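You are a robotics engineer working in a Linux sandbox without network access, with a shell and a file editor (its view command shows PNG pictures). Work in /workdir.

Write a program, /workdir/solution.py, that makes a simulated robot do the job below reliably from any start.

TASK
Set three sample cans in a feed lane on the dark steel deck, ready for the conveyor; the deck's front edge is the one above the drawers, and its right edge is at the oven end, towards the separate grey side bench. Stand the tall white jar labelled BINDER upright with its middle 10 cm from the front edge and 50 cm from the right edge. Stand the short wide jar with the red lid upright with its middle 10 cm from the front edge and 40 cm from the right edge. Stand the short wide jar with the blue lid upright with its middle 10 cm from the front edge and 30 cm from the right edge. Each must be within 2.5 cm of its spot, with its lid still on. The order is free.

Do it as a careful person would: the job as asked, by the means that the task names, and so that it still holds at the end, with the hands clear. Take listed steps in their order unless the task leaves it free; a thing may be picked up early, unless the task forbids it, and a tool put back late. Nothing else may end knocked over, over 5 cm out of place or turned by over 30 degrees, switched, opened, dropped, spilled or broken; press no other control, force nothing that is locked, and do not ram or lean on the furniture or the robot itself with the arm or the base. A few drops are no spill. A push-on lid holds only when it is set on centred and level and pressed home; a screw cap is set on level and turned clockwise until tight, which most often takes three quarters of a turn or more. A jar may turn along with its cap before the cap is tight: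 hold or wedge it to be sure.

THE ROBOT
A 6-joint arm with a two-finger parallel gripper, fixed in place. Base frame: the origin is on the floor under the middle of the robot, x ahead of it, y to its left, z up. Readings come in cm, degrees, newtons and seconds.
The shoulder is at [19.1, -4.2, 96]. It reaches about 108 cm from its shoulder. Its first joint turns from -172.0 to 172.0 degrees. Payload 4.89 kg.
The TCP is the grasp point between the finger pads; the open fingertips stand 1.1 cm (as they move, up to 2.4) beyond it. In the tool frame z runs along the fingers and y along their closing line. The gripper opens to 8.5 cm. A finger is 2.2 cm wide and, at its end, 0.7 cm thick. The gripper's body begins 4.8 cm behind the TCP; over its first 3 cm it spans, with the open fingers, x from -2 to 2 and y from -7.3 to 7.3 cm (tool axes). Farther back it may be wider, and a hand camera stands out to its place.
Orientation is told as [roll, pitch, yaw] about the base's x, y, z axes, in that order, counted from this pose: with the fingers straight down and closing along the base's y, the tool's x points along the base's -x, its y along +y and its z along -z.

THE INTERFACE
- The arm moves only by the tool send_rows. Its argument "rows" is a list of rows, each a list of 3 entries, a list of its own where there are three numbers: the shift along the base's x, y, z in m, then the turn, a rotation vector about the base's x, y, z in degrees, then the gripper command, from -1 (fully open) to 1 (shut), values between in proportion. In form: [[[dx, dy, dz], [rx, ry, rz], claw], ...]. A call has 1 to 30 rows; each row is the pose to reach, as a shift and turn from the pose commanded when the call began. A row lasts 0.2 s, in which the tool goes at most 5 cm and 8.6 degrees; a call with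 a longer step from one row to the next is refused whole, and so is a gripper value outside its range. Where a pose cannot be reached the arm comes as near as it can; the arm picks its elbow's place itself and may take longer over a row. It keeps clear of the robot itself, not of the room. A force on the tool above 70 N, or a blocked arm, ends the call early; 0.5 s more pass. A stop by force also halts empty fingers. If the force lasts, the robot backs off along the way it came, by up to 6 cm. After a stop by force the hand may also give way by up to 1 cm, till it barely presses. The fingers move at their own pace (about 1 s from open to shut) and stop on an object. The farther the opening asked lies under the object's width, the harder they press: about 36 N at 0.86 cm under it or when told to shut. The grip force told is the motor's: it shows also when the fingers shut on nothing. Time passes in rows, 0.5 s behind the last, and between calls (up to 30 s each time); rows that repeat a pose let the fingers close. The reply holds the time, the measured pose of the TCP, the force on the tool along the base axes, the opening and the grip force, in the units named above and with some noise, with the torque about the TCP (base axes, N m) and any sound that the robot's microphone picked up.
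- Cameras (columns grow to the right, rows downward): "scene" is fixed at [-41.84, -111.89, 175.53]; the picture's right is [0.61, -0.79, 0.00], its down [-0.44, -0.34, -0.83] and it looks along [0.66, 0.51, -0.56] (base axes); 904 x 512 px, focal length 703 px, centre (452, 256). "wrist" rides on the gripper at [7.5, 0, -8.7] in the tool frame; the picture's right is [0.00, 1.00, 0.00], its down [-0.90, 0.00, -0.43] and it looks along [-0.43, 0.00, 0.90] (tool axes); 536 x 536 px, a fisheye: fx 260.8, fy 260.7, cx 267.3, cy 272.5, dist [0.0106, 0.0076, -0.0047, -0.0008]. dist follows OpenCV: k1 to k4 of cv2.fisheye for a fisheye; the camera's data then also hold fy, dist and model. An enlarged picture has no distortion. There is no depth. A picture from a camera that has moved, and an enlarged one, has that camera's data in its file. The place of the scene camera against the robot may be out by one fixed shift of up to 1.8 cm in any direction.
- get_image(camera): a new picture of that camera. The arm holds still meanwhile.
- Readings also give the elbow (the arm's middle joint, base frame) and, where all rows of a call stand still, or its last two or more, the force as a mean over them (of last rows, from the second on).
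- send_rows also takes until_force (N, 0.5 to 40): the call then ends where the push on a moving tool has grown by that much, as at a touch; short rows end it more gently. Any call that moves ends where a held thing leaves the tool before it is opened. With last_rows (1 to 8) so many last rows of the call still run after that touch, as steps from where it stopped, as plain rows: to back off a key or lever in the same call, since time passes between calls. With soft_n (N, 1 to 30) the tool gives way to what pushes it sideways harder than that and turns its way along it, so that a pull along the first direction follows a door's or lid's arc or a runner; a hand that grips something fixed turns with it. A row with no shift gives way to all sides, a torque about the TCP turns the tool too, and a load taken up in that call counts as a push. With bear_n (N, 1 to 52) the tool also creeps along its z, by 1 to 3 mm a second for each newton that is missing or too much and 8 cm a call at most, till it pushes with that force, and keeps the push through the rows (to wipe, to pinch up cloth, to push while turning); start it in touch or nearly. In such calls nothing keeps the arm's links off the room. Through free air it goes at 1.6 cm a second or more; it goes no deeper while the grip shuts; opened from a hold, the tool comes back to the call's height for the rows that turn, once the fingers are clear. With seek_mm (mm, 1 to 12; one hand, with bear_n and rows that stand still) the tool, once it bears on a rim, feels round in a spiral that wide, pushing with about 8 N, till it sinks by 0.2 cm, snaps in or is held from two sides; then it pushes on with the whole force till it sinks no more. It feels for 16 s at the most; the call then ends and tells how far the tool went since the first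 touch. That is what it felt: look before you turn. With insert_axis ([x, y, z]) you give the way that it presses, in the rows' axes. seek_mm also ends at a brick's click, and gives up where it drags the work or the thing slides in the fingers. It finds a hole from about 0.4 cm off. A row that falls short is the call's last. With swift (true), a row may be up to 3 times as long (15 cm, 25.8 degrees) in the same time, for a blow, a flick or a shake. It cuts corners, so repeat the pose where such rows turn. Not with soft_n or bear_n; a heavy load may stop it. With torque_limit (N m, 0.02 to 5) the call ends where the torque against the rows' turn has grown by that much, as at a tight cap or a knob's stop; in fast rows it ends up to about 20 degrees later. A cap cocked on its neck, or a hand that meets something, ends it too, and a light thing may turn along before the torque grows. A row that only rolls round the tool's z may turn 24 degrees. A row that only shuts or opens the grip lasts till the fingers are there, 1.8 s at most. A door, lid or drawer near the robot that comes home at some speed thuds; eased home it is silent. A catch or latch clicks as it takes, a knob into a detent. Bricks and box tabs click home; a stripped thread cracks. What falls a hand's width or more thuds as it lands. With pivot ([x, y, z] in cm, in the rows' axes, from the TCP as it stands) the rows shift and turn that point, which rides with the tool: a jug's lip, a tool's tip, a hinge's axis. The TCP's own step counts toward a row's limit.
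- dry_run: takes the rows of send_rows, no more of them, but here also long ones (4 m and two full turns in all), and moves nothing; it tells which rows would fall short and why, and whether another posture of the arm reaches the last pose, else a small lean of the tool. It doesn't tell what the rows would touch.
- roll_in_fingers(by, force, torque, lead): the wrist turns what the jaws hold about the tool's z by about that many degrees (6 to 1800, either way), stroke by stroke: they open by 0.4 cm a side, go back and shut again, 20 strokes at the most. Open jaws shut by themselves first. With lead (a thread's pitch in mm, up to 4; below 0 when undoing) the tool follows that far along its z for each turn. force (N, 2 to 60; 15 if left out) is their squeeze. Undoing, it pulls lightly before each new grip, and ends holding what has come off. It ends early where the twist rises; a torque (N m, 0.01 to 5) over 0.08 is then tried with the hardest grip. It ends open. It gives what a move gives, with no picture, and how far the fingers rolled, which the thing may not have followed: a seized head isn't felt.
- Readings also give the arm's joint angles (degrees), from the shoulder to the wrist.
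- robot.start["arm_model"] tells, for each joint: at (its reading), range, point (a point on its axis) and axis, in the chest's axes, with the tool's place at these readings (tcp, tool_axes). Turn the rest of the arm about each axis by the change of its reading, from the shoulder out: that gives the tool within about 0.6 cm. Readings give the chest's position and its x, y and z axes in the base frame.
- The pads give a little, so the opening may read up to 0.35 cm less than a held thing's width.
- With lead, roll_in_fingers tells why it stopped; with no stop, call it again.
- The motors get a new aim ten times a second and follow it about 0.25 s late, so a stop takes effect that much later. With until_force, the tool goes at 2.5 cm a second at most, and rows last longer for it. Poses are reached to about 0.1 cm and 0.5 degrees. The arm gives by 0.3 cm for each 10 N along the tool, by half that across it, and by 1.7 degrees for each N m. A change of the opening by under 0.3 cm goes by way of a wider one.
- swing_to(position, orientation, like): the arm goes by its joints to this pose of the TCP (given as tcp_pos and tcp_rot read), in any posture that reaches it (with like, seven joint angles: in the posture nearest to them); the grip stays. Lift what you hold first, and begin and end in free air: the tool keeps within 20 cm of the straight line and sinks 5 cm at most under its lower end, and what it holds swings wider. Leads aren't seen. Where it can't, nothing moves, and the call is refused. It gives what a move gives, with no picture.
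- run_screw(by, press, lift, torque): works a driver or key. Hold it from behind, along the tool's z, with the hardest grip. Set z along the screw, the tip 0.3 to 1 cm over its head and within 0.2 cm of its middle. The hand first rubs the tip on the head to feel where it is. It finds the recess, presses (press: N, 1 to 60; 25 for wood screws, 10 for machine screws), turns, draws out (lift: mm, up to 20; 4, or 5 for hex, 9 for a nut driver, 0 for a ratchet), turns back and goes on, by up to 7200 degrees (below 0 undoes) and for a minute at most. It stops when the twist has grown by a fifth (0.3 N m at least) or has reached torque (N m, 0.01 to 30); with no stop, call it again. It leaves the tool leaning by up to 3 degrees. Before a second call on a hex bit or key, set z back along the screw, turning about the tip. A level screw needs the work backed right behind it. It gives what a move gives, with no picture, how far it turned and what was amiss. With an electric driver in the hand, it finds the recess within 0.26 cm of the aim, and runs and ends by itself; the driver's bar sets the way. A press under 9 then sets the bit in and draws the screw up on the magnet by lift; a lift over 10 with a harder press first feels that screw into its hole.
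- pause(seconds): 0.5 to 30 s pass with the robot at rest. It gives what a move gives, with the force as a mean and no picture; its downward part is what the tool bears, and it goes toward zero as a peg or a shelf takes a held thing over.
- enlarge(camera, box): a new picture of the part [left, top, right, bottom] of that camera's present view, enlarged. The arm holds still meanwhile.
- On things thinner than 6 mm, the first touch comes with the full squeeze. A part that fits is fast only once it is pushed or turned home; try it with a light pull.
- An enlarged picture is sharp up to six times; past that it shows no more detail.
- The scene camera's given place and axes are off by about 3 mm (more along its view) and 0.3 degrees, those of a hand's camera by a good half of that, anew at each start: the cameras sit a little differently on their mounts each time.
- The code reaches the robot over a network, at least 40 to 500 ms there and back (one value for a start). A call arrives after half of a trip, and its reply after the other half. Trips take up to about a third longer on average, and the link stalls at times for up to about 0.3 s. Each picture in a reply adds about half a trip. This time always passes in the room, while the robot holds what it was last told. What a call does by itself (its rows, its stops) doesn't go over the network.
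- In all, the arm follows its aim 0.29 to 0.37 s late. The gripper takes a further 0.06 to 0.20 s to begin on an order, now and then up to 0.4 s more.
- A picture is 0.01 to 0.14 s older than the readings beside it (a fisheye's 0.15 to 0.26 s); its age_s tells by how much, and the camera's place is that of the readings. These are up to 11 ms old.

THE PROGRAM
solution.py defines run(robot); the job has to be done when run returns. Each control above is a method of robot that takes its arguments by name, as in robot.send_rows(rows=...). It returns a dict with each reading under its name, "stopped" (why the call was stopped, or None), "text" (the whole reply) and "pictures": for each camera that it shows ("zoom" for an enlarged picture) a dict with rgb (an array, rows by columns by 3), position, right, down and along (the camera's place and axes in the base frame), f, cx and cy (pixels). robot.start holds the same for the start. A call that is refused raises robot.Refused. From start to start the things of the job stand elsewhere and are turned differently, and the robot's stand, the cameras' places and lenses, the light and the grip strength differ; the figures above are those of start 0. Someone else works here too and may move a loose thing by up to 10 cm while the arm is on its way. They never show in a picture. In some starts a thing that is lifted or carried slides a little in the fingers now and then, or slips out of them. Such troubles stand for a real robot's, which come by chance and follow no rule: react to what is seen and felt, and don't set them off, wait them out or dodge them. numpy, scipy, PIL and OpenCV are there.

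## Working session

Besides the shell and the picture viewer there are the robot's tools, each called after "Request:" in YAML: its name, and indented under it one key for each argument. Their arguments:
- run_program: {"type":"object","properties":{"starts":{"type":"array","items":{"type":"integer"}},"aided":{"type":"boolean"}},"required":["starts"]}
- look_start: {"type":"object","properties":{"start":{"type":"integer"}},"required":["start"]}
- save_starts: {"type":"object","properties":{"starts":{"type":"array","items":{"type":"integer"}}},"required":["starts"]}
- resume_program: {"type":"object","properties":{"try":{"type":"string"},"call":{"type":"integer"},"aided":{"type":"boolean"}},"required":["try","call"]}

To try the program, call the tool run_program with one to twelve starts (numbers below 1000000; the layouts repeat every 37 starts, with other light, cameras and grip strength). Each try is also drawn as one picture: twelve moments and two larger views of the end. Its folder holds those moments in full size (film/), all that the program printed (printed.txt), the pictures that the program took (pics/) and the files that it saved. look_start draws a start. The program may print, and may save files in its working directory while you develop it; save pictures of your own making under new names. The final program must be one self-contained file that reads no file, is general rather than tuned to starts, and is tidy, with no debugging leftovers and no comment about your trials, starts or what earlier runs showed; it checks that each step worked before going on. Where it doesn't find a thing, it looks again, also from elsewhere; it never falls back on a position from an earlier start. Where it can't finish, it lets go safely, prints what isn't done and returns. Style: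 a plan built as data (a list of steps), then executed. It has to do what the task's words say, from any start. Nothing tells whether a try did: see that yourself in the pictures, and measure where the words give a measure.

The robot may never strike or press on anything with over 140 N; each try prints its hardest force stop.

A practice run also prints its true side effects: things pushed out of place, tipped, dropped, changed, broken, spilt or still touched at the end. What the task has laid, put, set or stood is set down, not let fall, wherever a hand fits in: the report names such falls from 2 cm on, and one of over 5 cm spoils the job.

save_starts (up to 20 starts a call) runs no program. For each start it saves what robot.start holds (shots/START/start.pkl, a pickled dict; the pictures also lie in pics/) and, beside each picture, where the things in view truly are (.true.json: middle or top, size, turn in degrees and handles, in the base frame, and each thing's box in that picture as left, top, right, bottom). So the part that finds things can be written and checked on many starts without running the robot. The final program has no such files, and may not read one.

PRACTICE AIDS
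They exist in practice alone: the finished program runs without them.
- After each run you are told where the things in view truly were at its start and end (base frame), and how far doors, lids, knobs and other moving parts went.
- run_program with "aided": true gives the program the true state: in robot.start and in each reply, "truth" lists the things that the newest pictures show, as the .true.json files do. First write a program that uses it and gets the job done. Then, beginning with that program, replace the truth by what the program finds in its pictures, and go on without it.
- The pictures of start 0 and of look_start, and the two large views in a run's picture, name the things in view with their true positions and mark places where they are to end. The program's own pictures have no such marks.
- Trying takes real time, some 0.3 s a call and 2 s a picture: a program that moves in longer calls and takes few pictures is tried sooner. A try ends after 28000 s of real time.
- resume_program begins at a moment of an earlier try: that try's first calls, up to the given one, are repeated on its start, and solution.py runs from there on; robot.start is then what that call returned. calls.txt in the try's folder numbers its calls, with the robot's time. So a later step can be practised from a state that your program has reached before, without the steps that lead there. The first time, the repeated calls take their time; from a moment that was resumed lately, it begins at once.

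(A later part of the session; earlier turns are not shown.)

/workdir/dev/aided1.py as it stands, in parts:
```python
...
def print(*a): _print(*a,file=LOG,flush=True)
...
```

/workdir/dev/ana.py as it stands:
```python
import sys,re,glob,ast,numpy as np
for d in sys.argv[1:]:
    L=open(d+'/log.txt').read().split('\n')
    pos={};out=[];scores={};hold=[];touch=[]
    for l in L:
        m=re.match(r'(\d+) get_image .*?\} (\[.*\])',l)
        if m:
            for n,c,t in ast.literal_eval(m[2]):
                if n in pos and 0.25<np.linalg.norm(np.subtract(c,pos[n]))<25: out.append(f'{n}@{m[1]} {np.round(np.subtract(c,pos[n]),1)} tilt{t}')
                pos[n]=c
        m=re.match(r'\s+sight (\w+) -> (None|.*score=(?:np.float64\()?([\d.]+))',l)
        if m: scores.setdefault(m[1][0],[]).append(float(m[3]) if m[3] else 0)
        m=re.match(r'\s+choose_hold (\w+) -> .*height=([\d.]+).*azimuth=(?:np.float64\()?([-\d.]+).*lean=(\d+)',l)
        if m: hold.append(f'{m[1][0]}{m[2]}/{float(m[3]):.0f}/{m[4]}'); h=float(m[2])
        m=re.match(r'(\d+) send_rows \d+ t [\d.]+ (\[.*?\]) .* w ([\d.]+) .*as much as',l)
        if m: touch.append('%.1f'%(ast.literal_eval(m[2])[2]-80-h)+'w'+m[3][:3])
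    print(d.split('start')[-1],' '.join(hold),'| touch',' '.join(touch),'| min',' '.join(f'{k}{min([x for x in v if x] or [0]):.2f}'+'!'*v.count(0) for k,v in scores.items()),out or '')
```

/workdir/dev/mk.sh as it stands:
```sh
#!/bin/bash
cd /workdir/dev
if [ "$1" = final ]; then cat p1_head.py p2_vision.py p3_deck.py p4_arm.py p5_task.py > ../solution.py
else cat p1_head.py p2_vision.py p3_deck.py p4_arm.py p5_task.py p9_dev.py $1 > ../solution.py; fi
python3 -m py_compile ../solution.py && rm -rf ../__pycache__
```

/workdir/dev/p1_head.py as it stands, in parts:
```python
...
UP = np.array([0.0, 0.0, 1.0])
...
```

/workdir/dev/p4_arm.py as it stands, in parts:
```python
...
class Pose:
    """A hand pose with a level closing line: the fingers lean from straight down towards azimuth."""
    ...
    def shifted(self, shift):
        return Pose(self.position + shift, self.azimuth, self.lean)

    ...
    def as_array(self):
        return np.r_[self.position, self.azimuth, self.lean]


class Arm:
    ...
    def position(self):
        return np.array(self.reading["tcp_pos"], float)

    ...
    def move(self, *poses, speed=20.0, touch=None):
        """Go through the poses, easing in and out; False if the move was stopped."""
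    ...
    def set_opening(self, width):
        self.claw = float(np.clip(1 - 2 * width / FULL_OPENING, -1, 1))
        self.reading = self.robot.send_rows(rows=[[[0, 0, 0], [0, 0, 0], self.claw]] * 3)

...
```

Request:
resume_program:
  try: "011_start1011"
  call: 40
  aided: true

```text
start 1011: the program ran to its end; ended at 87 s after 5 calls; force stops 0; side effects: none; picture: runs/012_start1011/film.png
truly, at the start (base frame, cm): binder jar middle [111.3, 11.2, 86.6], turned -46.0 degrees; front deck strip top [34.0, -40.0, 80.0], turned -90.0 degrees; iron ore jar middle [51.5, -36.4, 83.1], turned -90.0 degrees; limestone jar middle [51.5, -44.9, 83.1], turned -90.0 degrees; emergency stop button middle [61.0, -7.0, 87.4], slid to 0.0 (shut 0.0, open 0.8); vial cap middle [50.1, -14.6, 86.5], turned -90.0 degrees; rear mixer button middle [52.9, -7.4, 85.6], slid to -0.0 (shut 0.0, open 0.4); vial cap middle [50.1, -18.8, 86.5], turned -90.0 degrees; front mixer button middle [52.9, -2.6, 85.6], slid to -0.0 (shut 0.0, open 0.4); blank vial middle [54.3, -14.6, 83.5], turned -90.0 degrees; vial cap middle [50.1, -23.0, 86.5], turned -90.0 degrees; blank vial middle [54.3, -18.8, 83.5], turned -90.0 degrees; dose button middle [52.9, 2.2, 85.6], slid to -0.0 (shut 0.0, open 0.4); steel sample cup middle [65.0, -16.4, 82.0], turned -90.0 degrees; vial cap middle [50.1, -27.2, 86.5], turned -90.0 degrees; small vial rack middle [52.2, -20.9, 82.1], turned -90.0 degrees
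truly, at the end (base frame, cm): binder jar middle [111.3, 11.2, 86.6], turned -46.0 degrees; iron ore jar middle [29.4, -83.3, 83.1], turned -129.0 degrees; limestone jar middle [30.6, -93.2, 83.1], turned -121.0 degrees; jar lid middle [29.4, -83.3, 85.9], turned -129.0 degrees; jar lid middle [30.6, -93.2, 85.9], turned -121.0 degrees; sponge middle [53.0, -62.4, 81.6]; sample spoon middle [55.0, -53.9, 80.7], turned 0.0 degrees; oven door middle [63.6, -87.1, 114.4], turned to 0.0 degrees (shut 0.0, open 110.0); oven switch middle [64.1, -104.2, 108.3], turned to 0.0 degrees (shut 0.0, open 60.0)
truly, parts that move: emergency stop button slides from 0 (shut) to 8 (open) mm: 0 at the start, 0 to 0 on the way, 0 at the end; rear mixer button slides from 0 (shut) to 4 (open) mm: -0 at the start, -0 to -0 on the way, -0 at the end; front mixer button slides from 0 (shut) to 4 (open) mm: -0 at the start, -0 to -0 on the way, -0 at the end; dose button slides from 0 (shut) to 4 (open) mm: -0 at the start, -0 to -0 on the way, -0 at the end; oven door turns from 0 (shut) to 110 (open) degrees: 0 at the start, 0 to 0 on the way, 0 at the end; oven temperature dial turns from 0 (shut) to 270 (open) degrees: 0 at the start, 0 to 0 on the way, 0 at the end; oven switch turns from 0 (shut) to 60 (open) degrees: 0 at the start, 0 to 0 on the way, 0 at the end; bench scale tare button slides from 0 (shut) to 2 (open) mm: -0 at the start, -0 to -0 on the way, -0 at the end
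a [ 30.53 -83.15  84.3 ] 5.45 [([30.5, -83.2, 83.1], 0)]
b [ 30.51 -83.15  84.31] 7.83 [([29.3, -83.4, 83.2], 2)]
c [ 29.53 -79.9   93.86] 7.83 [([29.4, -83.3, 83.1], 0)]
```

```bash
cd /workdir/dev; ./mk.sh
```

```text
(no output)
```

Request:
run_program:
  starts: [200001,200002,200003,200004,200005,200006,200007,200008,200009,200010,200011,200012]

```text
start 200001: the program ran to its end; ended at 145 s after 65 calls; force stops 0; side effects: none; picture: runs/013_start200001/film.png
truly, at the start (base frame, cm): binder jar middle [92.9, 32.1, 86.6], turned 120.0 degrees; front deck strip top [34.0, -30.0, 80.0], turned -90.0 degrees; iron ore jar middle [51.5, -27.4, 83.1], turned -90.0 degrees; limestone jar middle [51.5, -35.9, 83.1], turned -90.0 degrees; emergency stop button middle [61.0, 3.0, 87.4], slid to 0.0 (shut 0.0, open 0.8); rear mixer button middle [52.9, 2.6, 85.6], slid to -0.0 (shut 0.0, open 0.4); front mixer button middle [52.9, 7.4, 85.6], slid to -0.0 (shut 0.0, open 0.4); vial cap middle [50.1, -5.6, 86.5], turned -90.0 degrees; dose button middle [52.9, 12.2, 85.6], slid to -0.0 (shut 0.0, open 0.4); vial cap middle [50.1, -9.8, 86.5], turned -90.0 degrees; blank vial middle [54.3, -5.6, 83.5], turned -90.0 degrees; sample vial middle [50.1, -5.6, 83.5], turned -90.0 degrees; grams dial middle [52.9, 17.8, 86.0], turned to 0.0 degrees (shut 0.0, open 100.0); vial cap middle [50.1, -14.0, 86.5], turned -90.0 degrees; blank vial middle [54.3, -9.8, 83.5], turned -90.0 degrees; sample vial middle [50.1, -9.8, 83.5], turned -90.0 degrees
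truly, at the end (base frame, cm): binder jar middle [30.6, -63.0, 86.6], turned 32.0 degrees; front deck strip top [34.0, -30.0, 80.0], turned -90.0 degrees; iron ore jar middle [30.6, -73.2, 83.1], turned -130.0 degrees; limestone jar middle [30.6, -82.9, 83.1], turned -125.0 degrees; jar cap middle [30.6, -63.0, 92.6], turned 32.0 degrees; jar lid middle [30.6, -73.2, 85.9], turned -130.0 degrees; jar lid middle [30.6, -82.9, 85.9], turned -125.0 degrees; sponge middle [53.0, -53.4, 81.6]; sample spoon middle [55.0, -44.9, 80.7], turned 0.0 degrees; oven door middle [63.6, -77.1, 114.4], turned to 0.0 degrees (shut 0.0, open 110.0)
truly, parts that move: emergency stop button slides from 0 (shut) to 8 (open) mm: 0 at the start, 0 to 0 on the way, 0 at the end; rear mixer button slides from 0 (shut) to 4 (open) mm: -0 at the start, -0 to -0 on the way, -0 at the end; front mixer button slides from 0 (shut) to 4 (open) mm: -0 at the start, -0 to -0 on the way, -0 at the end; dose button slides from 0 (shut) to 4 (open) mm: -0 at the start, -0 to -0 on the way, -0 at the end; grams dial turns from 0 (shut) to 100 (open) degrees: 0 at the start, 0 to 0 on the way, 0 at the end; bench scale tare button slides from 0 (shut) to 2 (open) mm: -0 at the start, -0 to -0 on the way, -0 at the end; oven door turns from 0 (shut) to 110 (open) degrees: 0 at the start, 0 to 0 on the way, 0 at the end; oven temperature dial turns from 0 (shut) to 270 (open) degrees: 0 at the start, 0 to 0 on the way, 0 at the end
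deck [  20.54 -112.93] yaw -0.04
The jar with the blue lid stands on its spot.
The jar with the red lid stands on its spot.
The BINDER jar stands on its spot.

start 200002: the program ran to its end; ended at 141 s after 65 calls; force stops 0; side effects: none; picture: runs/013_start200002/film.png
truly, at the start (base frame, cm): binder jar middle [99.6, 20.6, 86.6], turned -51.0 degrees; front deck strip top [34.0, -30.0, 80.0], turned -90.0 degrees; iron ore jar middle [51.5, -26.9, 83.1], turned -90.0 degrees; limestone jar middle [51.5, -35.4, 83.1], turned -90.0 degrees; emergency stop button middle [61.0, 3.0, 87.4], slid to 0.0 (shut 0.0, open 0.8); rear mixer button middle [52.9, 2.6, 85.6], slid to -0.0 (shut 0.0, open 0.4); front mixer button middle [52.9, 7.4, 85.6], slid to -0.0 (shut 0.0, open 0.4); vial cap middle [50.1, -5.1, 86.5], turned -90.0 degrees; dose button middle [52.9, 12.2, 85.6], slid to -0.0 (shut 0.0, open 0.4); vial cap middle [50.1, -9.3, 86.5], turned -90.0 degrees; blank vial middle [54.3, -5.1, 83.5], turned -90.0 degrees; grams dial middle [52.9, 17.8, 86.0], turned to 0.0 degrees (shut 0.0, open 100.0); sample vial middle [50.1, -5.1, 83.5], turned -90.0 degrees; blank vial middle [54.3, -9.3, 83.5], turned -90.0 degrees; vial cap middle [50.1, -13.5, 86.5], turned -90.0 degrees; sample vial middle [50.1, -9.3, 83.5], turned -90.0 degrees
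truly, at the end (base frame, cm): binder jar middle [30.8, -63.0, 86.6], turned -132.0 degrees; front deck strip top [34.0, -30.0, 80.0], turned -90.0 degrees; iron ore jar middle [30.9, -72.9, 83.1], turned -130.0 degrees; limestone jar middle [30.9, -82.8, 83.1], turned -125.0 degrees; jar cap middle [30.8, -63.0, 92.6], turned -132.0 degrees; jar lid middle [30.9, -72.9, 85.9], turned -130.0 degrees; jar lid middle [30.9, -82.8, 85.9], turned -125.0 degrees; sponge middle [53.0, -52.9, 81.6]; sample spoon middle [55.0, -44.4, 80.7], turned 0.0 degrees; oven door middle [63.6, -77.1, 114.4], turned to 0.0 degrees (shut 0.0, open 110.0)
truly, parts that move: emergency stop button slides from 0 (shut) to 8 (open) mm: 0 at the start, 0 to 0 on the way, 0 at the end; rear mixer button slides from 0 (shut) to 4 (open) mm: -0 at the start, -0 to -0 on the way, -0 at the end; front mixer button slides from 0 (shut) to 4 (open) mm: -0 at the start, -0 to -0 on the way, -0 at the end; dose button slides from 0 (shut) to 4 (open) mm: -0 at the start, -0 to -0 on the way, -0 at the end; grams dial turns from 0 (shut) to 100 (open) degrees: 0 at the start, 0 to 0 on the way, 0 at the end; bench scale tare button slides from 0 (shut) to 2 (open) mm: -0 at the start, -0 to -0 on the way, -0 at the end; oven door turns from 0 (shut) to 110 (open) degrees: 0 at the start, 0 to 0 on the way, 0 at the end; oven temperature dial turns from 0 (shut) to 270 (open) degrees: 0 at the start, 0 to 0 on the way, 0 at the end
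deck [  21.   -112.73] yaw 0.33
The jar with the blue lid stands on its spot.
The jar with the red lid stands on its spot.
The BINDER jar stands on its spot.

start 200003: the program ran to its end; ended at 136 s after 65 calls; force stops 0; side effects: none; picture: runs/013_start200003/film.png
truly, at the start (base frame, cm): binder jar middle [108.9, 10.5, 86.6], turned 167.0 degrees; front deck strip top [34.0, -30.0, 80.0], turned -90.0 degrees; iron ore jar middle [51.5, -27.0, 83.1], turned -90.0 degrees; limestone jar middle [51.5, -35.5, 83.1], turned -90.0 degrees; jar lid middle [51.5, -27.0, 85.9], turned -90.0 degrees; jar lid middle [51.5, -35.5, 85.9], turned -90.0 degrees; vial cap middle [50.1, -17.8, 86.5], turned -90.0 degrees; bench scale tare button middle [61.9, -28.5, 81.9], slid to -0.0 (shut 0.0, open 0.2); vial cap middle [50.1, -13.6, 86.5], turned -90.0 degrees; rejected sample vial middle [50.1, -17.8, 83.5], turned -90.0 degrees; porcelain crucible middle [64.0, -38.0, 82.0], turned -90.0 degrees; dosed sample vial middle [50.1, -13.6, 83.5], turned -90.0 degrees; vial cap middle [50.1, -9.4, 86.5], turned -90.0 degrees; sample spoon middle [55.0, -44.5, 80.7], turned 0.0 degrees; bench scale middle [70.5, -23.0, 80.9], turned -90.0 degrees; small vial rack middle [52.2, -11.5, 82.1], turned -90.0 degrees
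truly, at the end (base frame, cm): binder jar middle [31.1, -62.8, 86.6], turned 88.0 degrees; front deck strip top [34.0, -30.0, 80.0], turned -90.0 degrees; iron ore jar middle [31.1, -72.8, 83.1], turned -130.0 degrees; limestone jar middle [31.0, -82.8, 83.1], turned -126.0 degrees; jar cap middle [31.1, -62.8, 92.6], turned 88.0 degrees; jar lid middle [31.1, -72.8, 85.9], turned -130.0 degrees; jar lid middle [31.0, -82.8, 85.9], turned -126.0 degrees; sponge middle [53.0, -53.0, 81.6]; sample spoon middle [55.0, -44.5, 80.7], turned 0.0 degrees; oven door middle [63.6, -77.1, 114.4], turned to 0.0 degrees (shut 0.0, open 110.0)
truly, parts that move: bench scale tare button slides from 0 (shut) to 2 (open) mm: -0 at the start, -0 to -0 on the way, -0 at the end; oven door turns from 0 (shut) to 110 (open) degrees: 0 at the start, 0 to 0 on the way, 0 at the end; oven temperature dial turns from 0 (shut) to 270 (open) degrees: 0 at the start, 0 to 0 on the way, 0 at the end; oven switch turns from 0 (shut) to 60 (open) degrees: 0 at the start, 0 to 0 on the way, 0 at the end; cup drawer slides from 0 (shut) to 400 (open) mm: 0 at the start, 0 to 0 on the way, 0 at the end; flux cupboard door turns from 0 (shut) to 110 (open) degrees: 0 at the start, 0 to 0 on the way, 0 at the end; emergency stop button slides from 0 (shut) to 8 (open) mm: 0 at the start, 0 to 0 on the way, 0 at the end; rear mixer button slides from 0 (shut) to 4 (open) mm: -0 at the start, -0 to -0 on the way, -0 at the end
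deck [  20.92 -112.85] yaw -0.05
The jar with the blue lid stands on its spot.
The jar with the red lid stands on its spot.
The BINDER jar stands on its spot.

start 200004: the program ran to its end; ended at 138 s after 65 calls; force stops 0; side effects: none; picture: runs/013_start200004/film.png
truly, at the start (base frame, cm): binder jar middle [105.3, 22.4, 86.6], turned -27.0 degrees; front deck strip top [34.0, -30.0, 80.0], turned -90.0 degrees; iron ore jar middle [51.5, -25.7, 83.1], turned -90.0 degrees; limestone jar middle [51.5, -34.2, 83.1], turned -90.0 degrees
truly, at the end (base frame, cm): binder jar middle [30.8, -62.9, 86.6], turned -108.0 degrees; front deck strip top [34.0, -30.0, 80.0], turned -90.0 degrees; iron ore jar middle [30.8, -73.0, 83.1], turned -131.0 degrees; limestone jar middle [30.8, -82.7, 83.1], turned -127.0 degrees; jar cap middle [30.8, -62.9, 92.6], turned -108.0 degrees; jar lid middle [30.8, -73.0, 85.9], turned -131.0 degrees; jar lid middle [30.8, -82.7, 85.9], turned -127.0 degrees; sponge middle [53.0, -51.7, 81.6]; oven door middle [63.6, -77.1, 114.4], turned to 0.0 degrees (shut 0.0, open 110.0); sample spoon middle [55.0, -43.2, 80.7], turned 0.0 degrees
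truly, parts that move: bench scale tare button slides from 0 (shut) to 2 (open) mm: -0 at the start, -0 to -0 on the way, -0 at the end; oven door turns from 0 (shut) to 110 (open) degrees: 0 at the start, 0 to 0 on the way, 0 at the end; oven temperature dial turns from 0 (shut) to 270 (open) degrees: 0 at the start, 0 to 0 on the way, 0 at the end; oven switch turns from 0 (shut) to 60 (open) degrees: 0 at the start, 0 to 0 on the way, 0 at the end; cup drawer slides from 0 (shut) to 400 (open) mm: 0 at the start, 0 to 0 on the way, 0 at the end; emergency stop button slides from 0 (shut) to 8 (open) mm: 0 at the start, 0 to 0 on the way, 0 at the end; rear mixer button slides from 0 (shut) to 4 (open) mm: -0 at the start, -0 to -0 on the way, -0 at the end; grams dial turns from 0 (shut) to 100 (open) degrees: 0 at the start, 0 to 0 on the way, 0 at the end
deck [  20.74 -112.85] yaw -0.13
The jar with the blue lid stands on its spot.
The jar with the red lid stands on its spot.
The BINDER jar stands on its spot.

start 200005: the program ran to its end; ended at 152 s after 65 calls; force stops 0; side effects: none; picture: runs/013_start200005/film.png
truly, at the start (base frame, cm): binder jar middle [90.3, 2.7, 86.6], turned -173.0 degrees; iron ore jar middle [51.5, -25.7, 83.1], turned -90.0 degrees; limestone jar middle [51.5, -34.2, 83.1], turned -90.0 degrees
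truly, at the end (base frame, cm): binder jar middle [31.1, -63.0, 86.6], turned 113.0 degrees; front deck strip top [34.0, -30.0, 80.0], turned -90.0 degrees; iron ore jar middle [31.1, -73.0, 83.1], turned -132.0 degrees; limestone jar middle [30.9, -83.2, 83.1], turned -127.0 degrees; jar cap middle [31.1, -63.0, 92.6], turned 113.0 degrees; jar lid middle [31.1, -73.0, 85.9], turned -132.0 degrees; jar lid middle [30.9, -83.2, 85.9], turned -127.0 degrees; sponge middle [53.0, -51.7, 81.6]; oven door middle [63.6, -77.1, 114.4], turned to 0.0 degrees (shut 0.0, open 110.0); sample spoon middle [55.0, -43.2, 80.7], turned 0.0 degrees
truly, parts that move: bench scale tare button slides from 0 (shut) to 2 (open) mm: -0 at the start, -0 to -0 on the way, -0 at the end; oven door turns from 0 (shut) to 110 (open) degrees: 0 at the start, 0 to 0 on the way, 0 at the end; oven temperature dial turns from 0 (shut) to 270 (open) degrees: 0 at the start, 0 to 0 on the way, 0 at the end; oven switch turns from 0 (shut) to 60 (open) degrees: 0 at the start, 0 to 0 on the way, 0 at the end; cup drawer slides from 0 (shut) to 400 (open) mm: 0 at the start, 0 to 0 on the way, 0 at the end; flux cupboard door turns from 0 (shut) to 110 (open) degrees: 0 at the start, 0 to 0 on the way, 0 at the end; emergency stop button slides from 0 (shut) to 8 (open) mm: 0 at the start, 0 to 0 on the way, 0 at the end; rear mixer button slides from 0 (shut) to 4 (open) mm: -0 at the start, -0 to -0 on the way, -0 at the end
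deck [  20.96 -112.83] yaw -0.07
The jar with the blue lid stands on its spot.
The jar with the red lid stands on its spot.
The BINDER jar stands on its spot.

start 200006: the program ran to its end; ended at 138 s after 65 calls; force stops 0; side effects: none; picture: runs/013_start200006/film.png
truly, at the start (base frame, cm): binder jar middle [101.5, 29.5, 86.6], turned 169.0 degrees; front deck strip top [34.0, -25.0, 80.0], turned -90.0 degrees; iron ore jar middle [51.5, -28.3, 83.1], turned -90.0 degrees; limestone jar middle [51.5, -36.8, 83.1], turned -90.0 degrees; jar lid middle [51.5, -36.8, 85.9], turned -90.0 degrees; sponge middle [53.0, -54.3, 81.6]; oven door middle [63.6, -72.1, 114.4], turned to 0.0 degrees (shut 0.0, open 110.0); jar lid middle [51.5, -28.3, 85.9], turned -90.0 degrees; sample spoon middle [55.0, -45.8, 80.7], turned 0.0 degrees; vial cap middle [50.1, -19.1, 86.5], turned -90.0 degrees
truly, at the end (base frame, cm): binder jar middle [30.8, -57.8, 86.6], turned 81.0 degrees; front deck strip top [34.0, -25.0, 80.0], turned -90.0 degrees; iron ore jar middle [30.9, -67.8, 83.1], turned -128.0 degrees; limestone jar middle [30.9, -77.9, 83.1], turned -123.0 degrees; jar cap middle [30.8, -57.8, 92.6], turned 81.0 degrees; jar lid middle [30.9, -67.8, 85.9], turned -128.0 degrees; jar lid middle [30.9, -77.9, 85.9], turned -123.0 degrees; sponge middle [53.0, -54.3, 81.6]; sample spoon middle [55.0, -45.8, 80.7], turned 0.0 degrees; oven door middle [63.6, -72.1, 114.4], turned to 0.0 degrees (shut 0.0, open 110.0)
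truly, parts that move: oven door turns from 0 (shut) to 110 (open) degrees: 0 at the start, 0 to 0 on the way, 0 at the end; bench scale tare button slides from 0 (shut) to 2 (open) mm: -0 at the start, -0 to -0 on the way, -0 at the end; oven temperature dial turns from 0 (shut) to 270 (open) degrees: 0 at the start, 0 to 0 on the way, 0 at the end; oven switch turns from 0 (shut) to 60 (open) degrees: 0 at the start, 0 to 0 on the way, 0 at the end; flux cupboard door turns from 0 (shut) to 110 (open) degrees: 0 at the start, 0 to 0 on the way, 0 at the end; cup drawer slides from 0 (shut) to 400 (open) mm: 0 at the start, 0 to 0 on the way, 0 at the end; emergency stop button slides from 0 (shut) to 8 (open) mm: 0 at the start, 0 to 0 on the way, 0 at the end; dose button slides from 0 (shut) to 4 (open) mm: -0 at the start, -0 to -0 on the way, -0 at the end
deck [  20.82 -107.66] yaw 0.04
The jar with the blue lid stands on its spot.
The jar with the red lid stands on its spot.
The BINDER jar stands on its spot.

start 200007: the program ran to its end; ended at 144 s after 65 calls; force stops 0; side effects: none; picture: runs/013_start200007/film.png
truly, at the start (base frame, cm): binder jar middle [89.9, 9.0, 86.6], turned 81.0 degrees; front deck strip top [34.0, -30.0, 80.0], turned -90.0 degrees; iron ore jar middle [51.5, -30.7, 83.1], turned -90.0 degrees; limestone jar middle [51.5, -39.2, 83.1], turned -90.0 degrees
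truly, at the end (base frame, cm): binder jar middle [30.8, -63.2, 86.6], turned -32.0 degrees; front deck strip top [34.0, -30.0, 80.0], turned -90.0 degrees; iron ore jar middle [30.8, -73.1, 83.1], turned -128.0 degrees; limestone jar middle [30.9, -83.0, 83.1], turned -122.0 degrees; jar cap middle [30.8, -63.2, 92.6], turned -32.0 degrees; jar lid middle [30.8, -73.1, 85.9], turned -128.0 degrees; jar lid middle [30.9, -83.0, 85.9], turned -122.0 degrees; sponge middle [53.0, -56.7, 81.6]; sample spoon middle [55.0, -48.2, 80.7], turned 0.0 degrees; oven door middle [63.6, -77.1, 114.4], turned to 0.0 degrees (shut 0.0, open 110.0)
truly, parts that move: bench scale tare button slides from 0 (shut) to 2 (open) mm: -0 at the start, -0 to -0 on the way, -0 at the end; oven door turns from 0 (shut) to 110 (open) degrees: 0 at the start, 0 to 0 on the way, 0 at the end; oven temperature dial turns from 0 (shut) to 270 (open) degrees: 0 at the start, 0 to 0 on the way, 0 at the end; oven switch turns from 0 (shut) to 60 (open) degrees: 0 at the start, 0 to 0 on the way, 0 at the end; cup drawer slides from 0 (shut) to 400 (open) mm: 0 at the start, 0 to 0 on the way, 0 at the end; flux cupboard door turns from 0 (shut) to 110 (open) degrees: 0 at the start, 0 to 0 on the way, 0 at the end; emergency stop button slides from 0 (shut) to 8 (open) mm: 0 at the start, 0 to 0 on the way, 0 at the end; front mixer button slides from 0 (shut) to 4 (open) mm: -0 at the start, -0 to -0 on the way, -0 at the end
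deck [  20.8  -113.11] yaw -0.14
The jar with the blue lid stands on its spot.
The jar with the red lid stands on its spot.
The BINDER jar stands on its spot.

start 200008: the program ran to its end; ended at 145 s after 65 calls; force stops 0; side effects: none; picture: runs/013_start200008/film.png
truly, at the start (base frame, cm): binder jar middle [107.9, 19.5, 86.6], turned -98.0 degrees; front deck strip top [39.0, -30.0, 80.0], turned -90.0 degrees; iron ore jar middle [56.5, -33.6, 83.1], turned -90.0 degrees; limestone jar middle [56.5, -42.1, 83.1], turned -90.0 degrees
truly, at the end (base frame, cm): binder jar middle [35.7, -62.6, 86.6], turned -173.0 degrees; front deck strip top [39.0, -30.0, 80.0], turned -90.0 degrees; iron ore jar middle [35.8, -73.0, 83.1], turned -124.0 degrees; limestone jar middle [35.8, -82.9, 83.1], turned -120.0 degrees; jar cap middle [35.7, -62.6, 92.6], turned -173.0 degrees; jar lid middle [35.8, -73.0, 85.9], turned -124.0 degrees; jar lid middle [35.8, -82.9, 85.9], turned -120.0 degrees; sponge middle [58.0, -59.6, 81.6]; sample spoon middle [60.0, -51.1, 80.7], turned 0.0 degrees; oven door middle [68.6, -77.1, 114.4], turned to 0.0 degrees (shut 0.0, open 110.0)
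truly, parts that move: oven door turns from 0 (shut) to 110 (open) degrees: 0 at the start, 0 to 0 on the way, 0 at the end; oven temperature dial turns from 0 (shut) to 270 (open) degrees: 0 at the start, 0 to 0 on the way, 0 at the end; oven switch turns from 0 (shut) to 60 (open) degrees: 0 at the start, 0 to 0 on the way, 0 at the end; bench scale tare button slides from 0 (shut) to 2 (open) mm: -0 at the start, -0 to -0 on the way, -0 at the end; flux cupboard door turns from 0 (shut) to 110 (open) degrees: 0 at the start, 0 to 0 on the way, 0 at the end; cup drawer slides from 0 (shut) to 400 (open) mm: 0 at the start, 0 to 0 on the way, 0 at the end; emergency stop button slides from 0 (shut) to 8 (open) mm: 0 at the start, 0 to 0 on the way, 0 at the end; front mixer button slides from 0 (shut) to 4 (open) mm: -0 at the start, -0 to -0 on the way, -0 at the end
deck [  25.85 -113.17] yaw -0.10
The jar with the blue lid stands on its spot.
The jar with the red lid stands on its spot.
The BINDER jar stands on its spot.

start 200009: the program ran to its end; ended at 132 s after 65 calls; force stops 0; side effects: none; picture: runs/013_start200009/film.png
truly, at the start (base frame, cm): binder jar middle [104.5, -9.7, 86.6], turned 104.0 degrees; front deck strip top [34.0, -35.0, 80.0], turned -90.0 degrees; iron ore jar middle [51.5, -38.5, 83.1], turned -90.0 degrees; limestone jar middle [51.5, -47.0, 83.1], turned -90.0 degrees; vial cap middle [50.1, -16.7, 86.5], turned -90.0 degrees; vial cap middle [50.1, -20.9, 86.5], turned -90.0 degrees; vial cap middle [50.1, -25.1, 86.5], turned -90.0 degrees; emergency stop button middle [61.0, -2.0, 87.4], slid to 0.0 (shut 0.0, open 0.8); blank vial middle [54.3, -16.7, 83.5], turned -90.0 degrees;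 rear mixer button middle [52.9, -2.4, 85.6], slid to -0.0 (shut 0.0, open 0.4); blank vial middle [54.3, -20.9, 83.5], turned -90.0 degrees; vial cap middle [50.1, -29.3, 86.5], turned -90.0 degrees; small vial rack middle [52.2, -23.0, 82.1], turned -90.0 degrees; dosed sample vial middle [50.1, -25.1, 83.5], turned -90.0 degrees; front mixer button middle [52.9, 2.4, 85.6], slid to -0.0 (shut 0.0, open 0.4); steel sample cup middle [65.0, -18.5, 82.0], turned -90.0 degrees
truly, at the end (base frame, cm): binder jar middle [31.2, -67.7, 86.6], turned 0.0 degrees; front deck strip top [34.0, -35.0, 80.0], turned -90.0 degrees; iron ore jar middle [30.9, -77.5, 83.1], turned -121.0 degrees; limestone jar middle [31.0, -87.7, 83.1], turned -118.0 degrees; jar cap middle [31.2, -67.7, 92.6], turned 0.0 degrees; jar lid middle [30.9, -77.5, 85.9], turned -121.0 degrees; jar lid middle [31.0, -87.7, 85.9], turned -118.0 degrees; sponge middle [53.0, -64.5, 81.6]; sample spoon middle [55.0, -56.0, 80.7], turned 0.0 degrees; oven door middle [63.6, -82.1, 114.4], turned to 0.0 degrees (shut 0.0, open 110.0)
truly, parts that move: emergency stop button slides from 0 (shut) to 8 (open) mm: 0 at the start, 0 to 0 on the way, 0 at the end; rear mixer button slides from 0 (shut) to 4 (open) mm: -0 at the start, -0 to -0 on the way, -0 at the end; front mixer button slides from 0 (shut) to 4 (open) mm: -0 at the start, -0 to -0 on the way, -0 at the end; bench scale tare button slides from 0 (shut) to 2 (open) mm: -0 at the start, -0 to -0 on the way, -0 at the end; oven door turns from 0 (shut) to 110 (open) degrees: 0 at the start, 0 to 0 on the way, 0 at the end; oven temperature dial turns from 0 (shut) to 270 (open) degrees: 0 at the start, 0 to 0 on the way, 0 at the end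; oven switch turns from 0 (shut) to 60 (open) degrees: 0 at the start, 0 to 0 on the way, 0 at the end; flux cupboard door turns from 0 (shut) to 110 (open) degrees: 0 at the start, 0 to 0 on the way, 0 at the end
deck [  21.05 -117.59] yaw 0.10
The jar with the blue lid stands on its spot.
The jar with the red lid stands on its spot.
The BINDER jar stands on its spot.

start 200010: the program ran to its end; ended at 147 s after 65 calls; force stops 0; side effects: none; picture: runs/013_start200010/film.png
truly, at the start (base frame, cm): binder jar middle [107.9, 18.0, 86.6], turned 165.0 degrees; front deck strip top [39.0, -35.0, 80.0], turned -90.0 degrees; iron ore jar middle [56.5, -30.8, 83.1], turned -90.0 degrees; limestone jar middle [56.5, -39.3, 83.1], turned -90.0 degrees
truly, at the end (base frame, cm): binder jar middle [35.8, -68.1, 86.6], turned 79.0 degrees; front deck strip top [39.0, -35.0, 80.0], turned -90.0 degrees; iron ore jar middle [35.9, -77.9, 83.1], turned -128.0 degrees; limestone jar middle [35.8, -87.8, 83.1], turned -124.0 degrees; jar cap middle [35.8, -68.1, 92.6], turned 79.0 degrees; jar lid middle [35.9, -77.9, 85.9], turned -128.0 degrees; jar lid middle [35.8, -87.8, 85.9], turned -124.0 degrees; sponge middle [58.0, -56.8, 81.6]; oven door middle [68.6, -82.1, 114.4], turned to 0.0 degrees (shut 0.0, open 110.0); sample spoon middle [60.0, -48.3, 80.7], turned 0.0 degrees
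truly, parts that move: oven door turns from 0 (shut) to 110 (open) degrees: 0 at the start, 0 to 0 on the way, 0 at the end; oven temperature dial turns from 0 (shut) to 270 (open) degrees: 0 at the start, 0 to 0 on the way, 0 at the end; oven switch turns from 0 (shut) to 60 (open) degrees: 0 at the start, 0 to 0 on the way, 0 at the end; bench scale tare button slides from 0 (shut) to 2 (open) mm: -0 at the start, -0 to -0 on the way, -0 at the end; cup drawer slides from 0 (shut) to 400 (open) mm: 0 at the start, 0 to 0 on the way, 0 at the end; flux cupboard door turns from 0 (shut) to 110 (open) degrees: 0 at the start, 0 to 0 on the way, 0 at the end; emergency stop button slides from 0 (shut) to 8 (open) mm: 0 at the start, 0 to 0 on the way, 0 at the end; front mixer button slides from 0 (shut) to 4 (open) mm: -0 at the start, -0 to -0 on the way, -0 at the end
deck [  25.87 -117.87] yaw -0.01
The jar with the blue lid stands on its spot.
The jar with the red lid stands on its spot.
The BINDER jar stands on its spot.

start 200011: the program ran to its end; ended at 156 s after 65 calls; force stops 0; side effects: none; picture: runs/013_start200011/film.png
truly, at the start (base frame, cm): binder jar middle [93.5, 27.2, 86.6], turned 30.0 degrees; front deck strip top [34.0, -30.0, 80.0], turned -90.0 degrees; iron ore jar middle [51.5, -26.3, 83.1], turned -90.0 degrees; limestone jar middle [51.5, -34.8, 83.1], turned -90.0 degrees; vial cap middle [50.1, -17.1, 86.5], turned -90.0 degrees; vial cap middle [50.1, -12.9, 86.5], turned -90.0 degrees; vial cap middle [50.1, -8.7, 86.5], turned -90.0 degrees; jar lid middle [51.5, -26.3, 85.9], turned -90.0 degrees; rejected sample vial middle [50.1, -17.1, 83.5], turned -90.0 degrees; vial cap middle [50.1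, -4.5, 86.5], turned -90.0 degrees; dosed sample vial middle [50.1, -12.9, 83.5], turned -90.0 degrees; sample vial middle [50.1, -8.7, 83.5], turned -90.0 degrees; jar lid middle [51.5, -34.8, 85.9], turned -90.0 degrees; small vial rack middle [52.2, -10.8, 82.1], turned -90.0 degrees; blank vial middle [54.3, -8.7, 83.5], turned -90.0 degrees; sample vial middle [50.1, -4.5, 83.5], turned -90.0 degrees
truly, at the end (base frame, cm): binder jar middle [31.1, -63.0, 86.6], turned -55.0 degrees; front deck strip top [34.0, -30.0, 80.0], turned -90.0 degrees; iron ore jar middle [31.2, -73.0, 83.1], turned -131.0 degrees; limestone jar middle [31.2, -83.2, 83.1], turned -126.0 degrees; jar cap middle [31.1, -63.0, 92.6], turned -55.0 degrees; jar lid middle [31.2, -73.0, 85.9], turned -131.0 degrees; jar lid middle [31.2, -83.2, 85.9], turned -126.0 degrees; sponge middle [53.0, -52.3, 81.6]; oven door middle [63.6, -77.1, 114.4], turned to 0.0 degrees (shut 0.0, open 110.0); sample spoon middle [55.0, -43.8, 80.7], turned 0.0 degrees
truly, parts that move: bench scale tare button slides from 0 (shut) to 2 (open) mm: -0 at the start, -0 to -0 on the way, -0 at the end; oven door turns from 0 (shut) to 110 (open) degrees: 0 at the start, 0 to 0 on the way, 0 at the end; oven temperature dial turns from 0 (shut) to 270 (open) degrees: 0 at the start, 0 to 0 on the way, 0 at the end; oven switch turns from 0 (shut) to 60 (open) degrees: 0 at the start, 0 to 0 on the way, 0 at the end; cup drawer slides from 0 (shut) to 400 (open) mm: 0 at the start, 0 to 0 on the way, 0 at the end; flux cupboard door turns from 0 (shut) to 110 (open) degrees: 0 at the start, 0 to 0 on the way, 0 at the end; emergency stop button slides from 0 (shut) to 8 (open) mm: 0 at the start, 0 to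 0 on the way, 0 at the end; rear mixer button slides from 0 (shut) to 4 (open) mm: -0 at the start, -0 to -0 on the way, -0 at the end
deck [  21.06 -113.03] yaw -0.23
The jar with the blue lid stands on its spot.
The jar with the red lid stands on its spot.
The BINDER jar stands on its spot.

start 200012: the program ran to its end; ended at 138 s after 65 calls; force stops 0; side effects: none; picture: runs/013_start200012/film.png
truly, at the start (base frame, cm): binder jar middle [104.1, 37.6, 86.6], turned -123.0 degrees; front deck strip top [34.0, -30.0, 80.0], turned -90.0 degrees; iron ore jar middle [51.5, -29.0, 83.1], turned -90.0 degrees; limestone jar middle [51.5, -37.5, 83.1], turned -90.0 degrees; vial cap middle [50.1, -19.8, 86.5], turned -90.0 degrees; vial cap middle [50.1, -15.6, 86.5], turned -90.0 degrees; jar lid middle [51.5, -29.0, 85.9], turned -90.0 degrees; vial cap middle [50.1, -11.4, 86.5], turned -90.0 degrees; rejected sample vial middle [50.1, -19.8, 83.5], turned -90.0 degrees; dosed sample vial middle [50.1, -15.6, 83.5], turned -90.0 degrees; vial cap middle [50.1, -7.2, 86.5], turned -90.0 degrees; jar lid middle [51.5, -37.5, 85.9], turned -90.0 degrees; sample vial middle [50.1, -11.4, 83.5], turned -90.0 degrees; small vial rack middle [52.2, -13.5, 82.1], turned -90.0 degrees; blank vial middle [54.3, -11.4, 83.5], turned -90.0 degrees; sample vial middle [50.1, -7.2, 83.5], turned -90.0 degrees
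truly, at the end (base frame, cm): binder jar middle [31.1, -63.3, 86.6], turned 148.0 degrees; front deck strip top [34.0, -30.0, 80.0], turned -90.0 degrees; iron ore jar middle [31.1, -72.9, 83.1], turned -129.0 degrees; limestone jar middle [31.2, -82.9, 83.1], turned -123.0 degrees; jar cap middle [31.1, -63.3, 92.6], turned 148.0 degrees; jar lid middle [31.1, -72.9, 85.9], turned -129.0 degrees; jar lid middle [31.2, -82.9, 85.9], turned -123.0 degrees; sponge middle [53.0, -55.0, 81.6]; sample spoon middle [55.0, -46.5, 80.7], turned 0.0 degrees; oven door middle [63.6, -77.1, 114.4], turned to 0.0 degrees (shut 0.0, open 110.0)
truly, parts that move: bench scale tare button slides from 0 (shut) to 2 (open) mm: -0 at the start, -0 to -0 on the way, -0 at the end; oven door turns from 0 (shut) to 110 (open) degrees: 0 at the start, 0 to 0 on the way, 0 at the end; oven temperature dial turns from 0 (shut) to 270 (open) degrees: 0 at the start, 0 to 0 on the way, 0 at the end; oven switch turns from 0 (shut) to 60 (open) degrees: 0 at the start, 0 to 0 on the way, 0 at the end; cup drawer slides from 0 (shut) to 400 (open) mm: 0 at the start, 0 to 0 on the way, 0 at the end; flux cupboard door turns from 0 (shut) to 110 (open) degrees: 0 at the start, 0 to 0 on the way, 0 at the end; emergency stop button slides from 0 (shut) to 8 (open) mm: 0 at the start, 0 to 0 on the way, 0 at the end; front mixer button slides from 0 (shut) to 4 (open) mm: -0 at the start, -0 to -0 on the way, -0 at the end
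deck [  21.08 -112.72] yaw 0.06
The jar with the blue lid stands on its spot.
The jar with the red lid stands on its spot.
The BINDER jar stands on its spot.
```

```bash
cd /workdir/dev; cp ../solution.py good_013.py; python3 ana.py ../runs/013_*
```

```text
200001 b4.4/-39/20 r4.4/-31/20 w9.8/20/42 | touch 0.0w5.5 0.1w5.5 0.1w5.8 | min b0.88 r0.73 w0.71 
200002 b4.4/-38/20 r4.4/-30/20 w9.8/12/42 | touch -0.1w5.5 0.0w5.5 0.1w5.8 | min b0.86 r0.77 w0.68 
200003 b4.4/-38/20 r4.4/-31/20 w13.0/11/42 | touch 0.1w5.5 -0.0w5.5 0.1w5.0 | min b0.87 r0.64 w0.73 
200004 b4.4/-37/20 r4.4/-30/20 w9.8/13/42 | touch 0.1w5.5 0.1w5.5 -0.0w5.7 | min b0.87 r0.79 w0.65 
200005 b4.4/-37/20 r4.4/-29/20 w9.8/12/42 | touch 0.2w5.4 0.1w5.5 2.7w5.0 | min b0.87 r0.71 w0.69 
200006 b4.4/-39/20 r4.4/-32/20 w9.8/17/42 | touch 0.0w5.5 0.1w5.5 0.1w5.7 | min b0.86 r0.76 w0.73 
200007 b4.4/-41/20 r4.4/-34/20 w9.8/36/42 | touch 0.1w5.5 0.0w5.5 0.2w5.6 | min b0.86 r0.76 w0.70 
200008 b4.4/-40/20 r4.4/-34/20 w9.8/11/42 | touch 0.0w5.4 -0.1w5.4 0.0w5.6 | min b0.85 r0.73 w0.77 
200009 b4.4/-46/20 r4.4/-40/20 w9.8/39/42 | touch 0.0w5.5 0.1w5.5 0.1w5.6 | min b0.89 r0.80 w0.60 
200010 b4.4/-38/20 r4.4/-31/20 w9.8/10/42 | touch -0.0w5.5 0.2w5.5 -0.0w5.7 | min b0.85 r0.65 w0.76 
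200011 b4.4/-37/20 r4.4/-30/20 w9.8/17/42 | touch 0.1w5.5 0.2w5.5 0.1w5.9 | min b0.88 r0.78 w0.68 
200012 b4.4/-39/20 r4.4/-32/20 w9.8/21/42 | touch -0.0w5.5 0.1w5.5 0.6w5.6 | min b0.85 r0.69 w0.68 
```

```bash
cd /workdir/dev; grep -A9 -B2 "pick white" ../runs/013_start200005/log.txt | cut -c1-150; cat > t_res.py <<'E'

def run(robot):
    a=Arm(robot); a.claw=1.0
    def show(tag):
        r=robot.get_image(camera="wrist"); _pk.dump(r,open(tag+".pkl","wb"))
        print(tag,r["clock"],a.position,a.opening,[(np.array(t["centre"])-a.position,t["tilt"]) for t in r["truth"] if t["name"].startswith("bind")])
    p0=a.pose
    show("s0")
    a.move(p0.shifted(3*UP),speed=6); show("s1")
    p1=p0.shifted(np.array([-8,0,10.]))
    a.move(p1); show("s2")
    end=Pose(np.array([31,-63,p1.position[2]]),-68,p1.lean)
    for i,k in enumerate(np.linspace(0,1,7)[1:]):
        q=p1.as_array()*(1-k)+end.as_array()*k
        a.move(Pose(q[:3],q[3],q[4]),speed=15); show("s%d"%(i+3))
    a.move(end.shifted(-12*UP),speed=2.5,touch=4); show("t"); a.set_opening(8.2)
E
./mk.sh t_res.py
```

```text
54 send_rows 13 t 123.0 [90.33, 2.78, 89.82] [-0.3, -41.9, 12.1] F [-0.2, -0.1, -0.6] w 7.78 0.1  
55 send_rows 3 t 125.0 [90.31, 2.78, 89.85] [-0.3, -42.0, 12.2] F [0.2, -0.5, 2.2] w 5.77 39.6  
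    pick white -> True
56 send_rows 5 t 127.5 [90.51, 2.58, 92.79] [-0.3, -41.9, 11.7] F [-0.3, 0.1, -0.4] w 5.04 37.2  
57 send_rows 18 t 132.1 [50.55, -23.66, 99.54] [0.0, -42.2, -28.0] F [-1.2, 0.0, -1.0] w 5.04 37.5  
58 send_rows 18 t 136.5 [31.11, -62.93, 93.36] [0.1, -41.9, -68.3] F [-0.7, 0.5, -0.7] w 5.04 37.2  
    carry white -> True
59 send_rows 17 t 138.5 [30.95, -62.77, 92.46] [0.1, -42.0, -68.3] F [-0.3, -0.6, 0.6] w 5.04 37.3 stopped in row 6: the force on the tool changed by 
60 send_rows 3 t 140.6 [30.95, -62.77, 92.47] [0.1, -42.0, -68.3] F [-0.1, -1.1, -1.3] w 8.18 0.0  
61 send_rows 8 t 143.1 [28.51, -56.66, 99.98] [0.1, -42.0, -68.3] F [0.9, -0.1, -1.6] w 8.18 0.0  
    set_down white -> True
62 send_rows 12 t 146.4 [25.06, -59.88, 104.91] [0.2, -12.2, -17.5] F [-0.4, 0.5, 0.4] w 8.18 0.0  
```

Request:
resume_program:
  try: "013_start200005"
  call: 55
  aided: true

```text
start 200005: the program crashed; ended at 123 s after 1 calls; force stops 0; side effects: binder jar is still touched; picture: runs/014_start200005/film.png
truly, at the start (base frame, cm): binder jar middle [90.3, 2.7, 86.6], turned -173.0 degrees; iron ore jar middle [51.5, -25.7, 83.1], turned -90.0 degrees; limestone jar middle [51.5, -34.2, 83.1], turned -90.0 degrees
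truly, at the end (base frame, cm): binder jar middle [90.3, 2.7, 86.6], turned -172.0 degrees; front deck strip top [34.0, -30.0, 80.0], turned -90.0 degrees; iron ore jar middle [31.1, -72.9, 83.1], turned -132.0 degrees; limestone jar middle [30.9, -83.2, 83.1], turned -126.0 degrees; jar cap middle [90.3, 2.7, 92.6], turned -172.0 degrees; steel sample cup middle [73.5, -6.2, 82.0], turned -90.0 degrees; steel sample cup middle [65.0, -5.7, 82.0], turned -90.0 degrees; reject tub middle [118.3, 10.2, 85.6], turned -90.0 degrees; emergency stop button middle [61.0, 3.0, 87.4], slid to 0.0 (shut 0.0, open 0.8); bench scale middle [70.5, -21.7, 80.9], turned -90.0 degrees; steel sample cup middle [123.6, 7.8, 97.8], turned -90.0 degrees; blank vial middle [54.3, -3.9, 83.5], turned -90.0 degrees; rear mixer button middle [52.9, 2.6, 85.6], slid to -0.0 (shut 0.0, open 0.4); front mixer button middle [52.9, 7.4, 85.6], slid to -0.0 (shut 0.0, open 0.4); blank vial middle [54.3, -8.1, 83.5], turned -90.0 degrees; dose button middle [52.9, 12.2, 85.6], slid to -0.0 (shut 0.0, open 0.4)
truly, parts that move: bench scale tare button slides from 0 (shut) to 2 (open) mm: -0 at the start, -0 to -0 on the way, -0 at the end; oven door turns from 0 (shut) to 110 (open) degrees: 0 at the start, 0 to 0 on the way, 0 at the end; oven temperature dial turns from 0 (shut) to 270 (open) degrees: 0 at the start, 0 to 0 on the way, 0 at the end; oven switch turns from 0 (shut) to 60 (open) degrees: 0 at the start, 0 to 0 on the way, 0 at the end; cup drawer slides from 0 (shut) to 400 (open) mm: 0 at the start, 0 to 0 on the way, 0 at the end; flux cupboard door turns from 0 (shut) to 110 (open) degrees: 0 at the start, 0 to 0 on the way, 0 at the end; front mixer button slides from 0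 (shut) to 4 (open) mm: -0 at the start, -0 to -0 on the way, -0 at the end; dose button slides from 0 (shut) to 4 (open) mm: -0 at the start, -0 to -0 on the way, -0 at the end
Traceback (most recent call last):
  File "solution.py", line 834, in run
    show("s0")
    ~~~~^^^^^^
  File "solution.py", line 832, in show
    print(tag,r["clock"],a.position,a.opening,[(np.array(t["centre"])-a.position,t["tilt"]) for t in r["truth"] if t["name"].startswith("bind")])
              ~^^^^^^^^^
KeyError: 'clock'
```

```bash
cd /workdir/dev; sed -i 's/print(tag,r\["clock"\],/print(tag,/; s/    a.move(p0.shifted(3\*UP),speed=6); show("s1")/    for h in (0.7,1.5,2.2,3): a.move(p0.shifted(h*UP),speed=6); show("h%d"%h)/' t_res.py; ./mk.sh t_res.py
```

```text
(no output)
```

Request:
resume_program:
  try: "013_start200005"
  call: 55
  aided: true

```text
start 200005: the program ran to its end; ended at 158 s after 26 calls; force stops 0; side effects: none; picture: runs/015_start200005/film.png
truly, at the start (base frame, cm): binder jar middle [90.3, 2.7, 86.6], turned -173.0 degrees; iron ore jar middle [51.5, -25.7, 83.1], turned -90.0 degrees; limestone jar middle [51.5, -34.2, 83.1], turned -90.0 degrees
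truly, at the end (base frame, cm): binder jar middle [30.9, -62.8, 86.6], turned 108.0 degrees; front deck strip top [34.0, -30.0, 80.0], turned -90.0 degrees; iron ore jar middle [31.1, -72.9, 83.1], turned -132.0 degrees; limestone jar middle [30.9, -83.2, 83.1], turned -126.0 degrees; jar cap middle [30.9, -62.8, 92.6], turned 108.0 degrees; jar lid middle [31.1, -72.9, 85.9], turned -132.0 degrees; jar lid middle [30.9, -83.2, 85.9], turned -126.0 degrees; sponge middle [53.0, -51.7, 81.6]; sample spoon middle [55.0, -43.2, 80.7], turned 0.0 degrees; cup drawer middle [38.7, -35.6, 66.2], slid to 0.0 (shut 0.0, open 40.0); porcelain crucible middle [64.0, -36.7, 82.0], turned -90.0 degrees; oven door middle [63.6, -77.1, 114.4], turned to 0.0 degrees (shut 0.0, open 110.0)
truly, parts that move: emergency stop button slides from 0 (shut) to 8 (open) mm: 0 at the start, 0 to 0 on the way, 0 at the end; rear mixer button slides from 0 (shut) to 4 (open) mm: -0 at the start, -0 to -0 on the way, -0 at the end; front mixer button slides from 0 (shut) to 4 (open) mm: -0 at the start, -0 to -0 on the way, -0 at the end; dose button slides from 0 (shut) to 4 (open) mm: -0 at the start, -0 to -0 on the way, -0 at the end; grams dial turns from 0 (shut) to 100 (open) degrees: 0 at the start, 0 to 0 on the way, 0 at the end; bench scale tare button slides from 0 (shut) to 2 (open) mm: -0 at the start, -0 to -0 on the way, -0 at the end; cup drawer slides from 0 (shut) to 400 (open) mm: 0 at the start, 0 to 0 on the way, 0 at the end; oven door turns from 0 (shut) to 110 (open) degrees: 0 at the start, 0 to 0 on the way, 0 at the end
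s0 [90.32  2.72 89.74] 5.74 [(array([-0.02, -0.02, -3.14]), 0)]
h0 [90.46  2.73 90.45] 5.74 [(array([-0.06, -0.03, -3.15]), 0)]
h1 [90.2   2.58 91.3 ] 5.74 [(array([ 0.  ,  0.02, -3.2 ]), 0)]
h2 [90.41  2.82 91.94] 5.74 [(array([-0.01, -0.02, -3.14]), 0)]
h3 [90.22  2.76 92.78] 5.74 [(array([-0.02, -0.06, -3.18]), 0)]
s2 [82.44  2.74 99.49] 5.74 [(array([-0.04,  0.06, -3.19]), 0)]
s3 [73.65 -8.32 99.93] 5.74 [(array([ 0.05,  0.02, -3.13]), 0)]
s4 [ 65.2  -19.2   99.89] 5.74 [(array([ 0.  ,  0.  , -3.19]), 0)]
s5 [ 56.64 -30.26  99.55] 5.74 [(array([-0.04,  0.06, -3.15]), 0)]
s6 [ 48.05 -41.04  99.77] 5.74 [(array([ 0.05,  0.04, -3.17]), 0)]
s7 [ 39.75 -51.86  99.72] 5.74 [(array([ 0.05, -0.04, -3.22]), 0)]
s8 [ 31.01 -63.2   99.82] 5.74 [(array([-0.01,  0.  , -3.22]), 0)]
t [ 30.88 -62.85  89.74] 5.74 [(array([ 0.02,  0.05, -3.14]), 0)]
```

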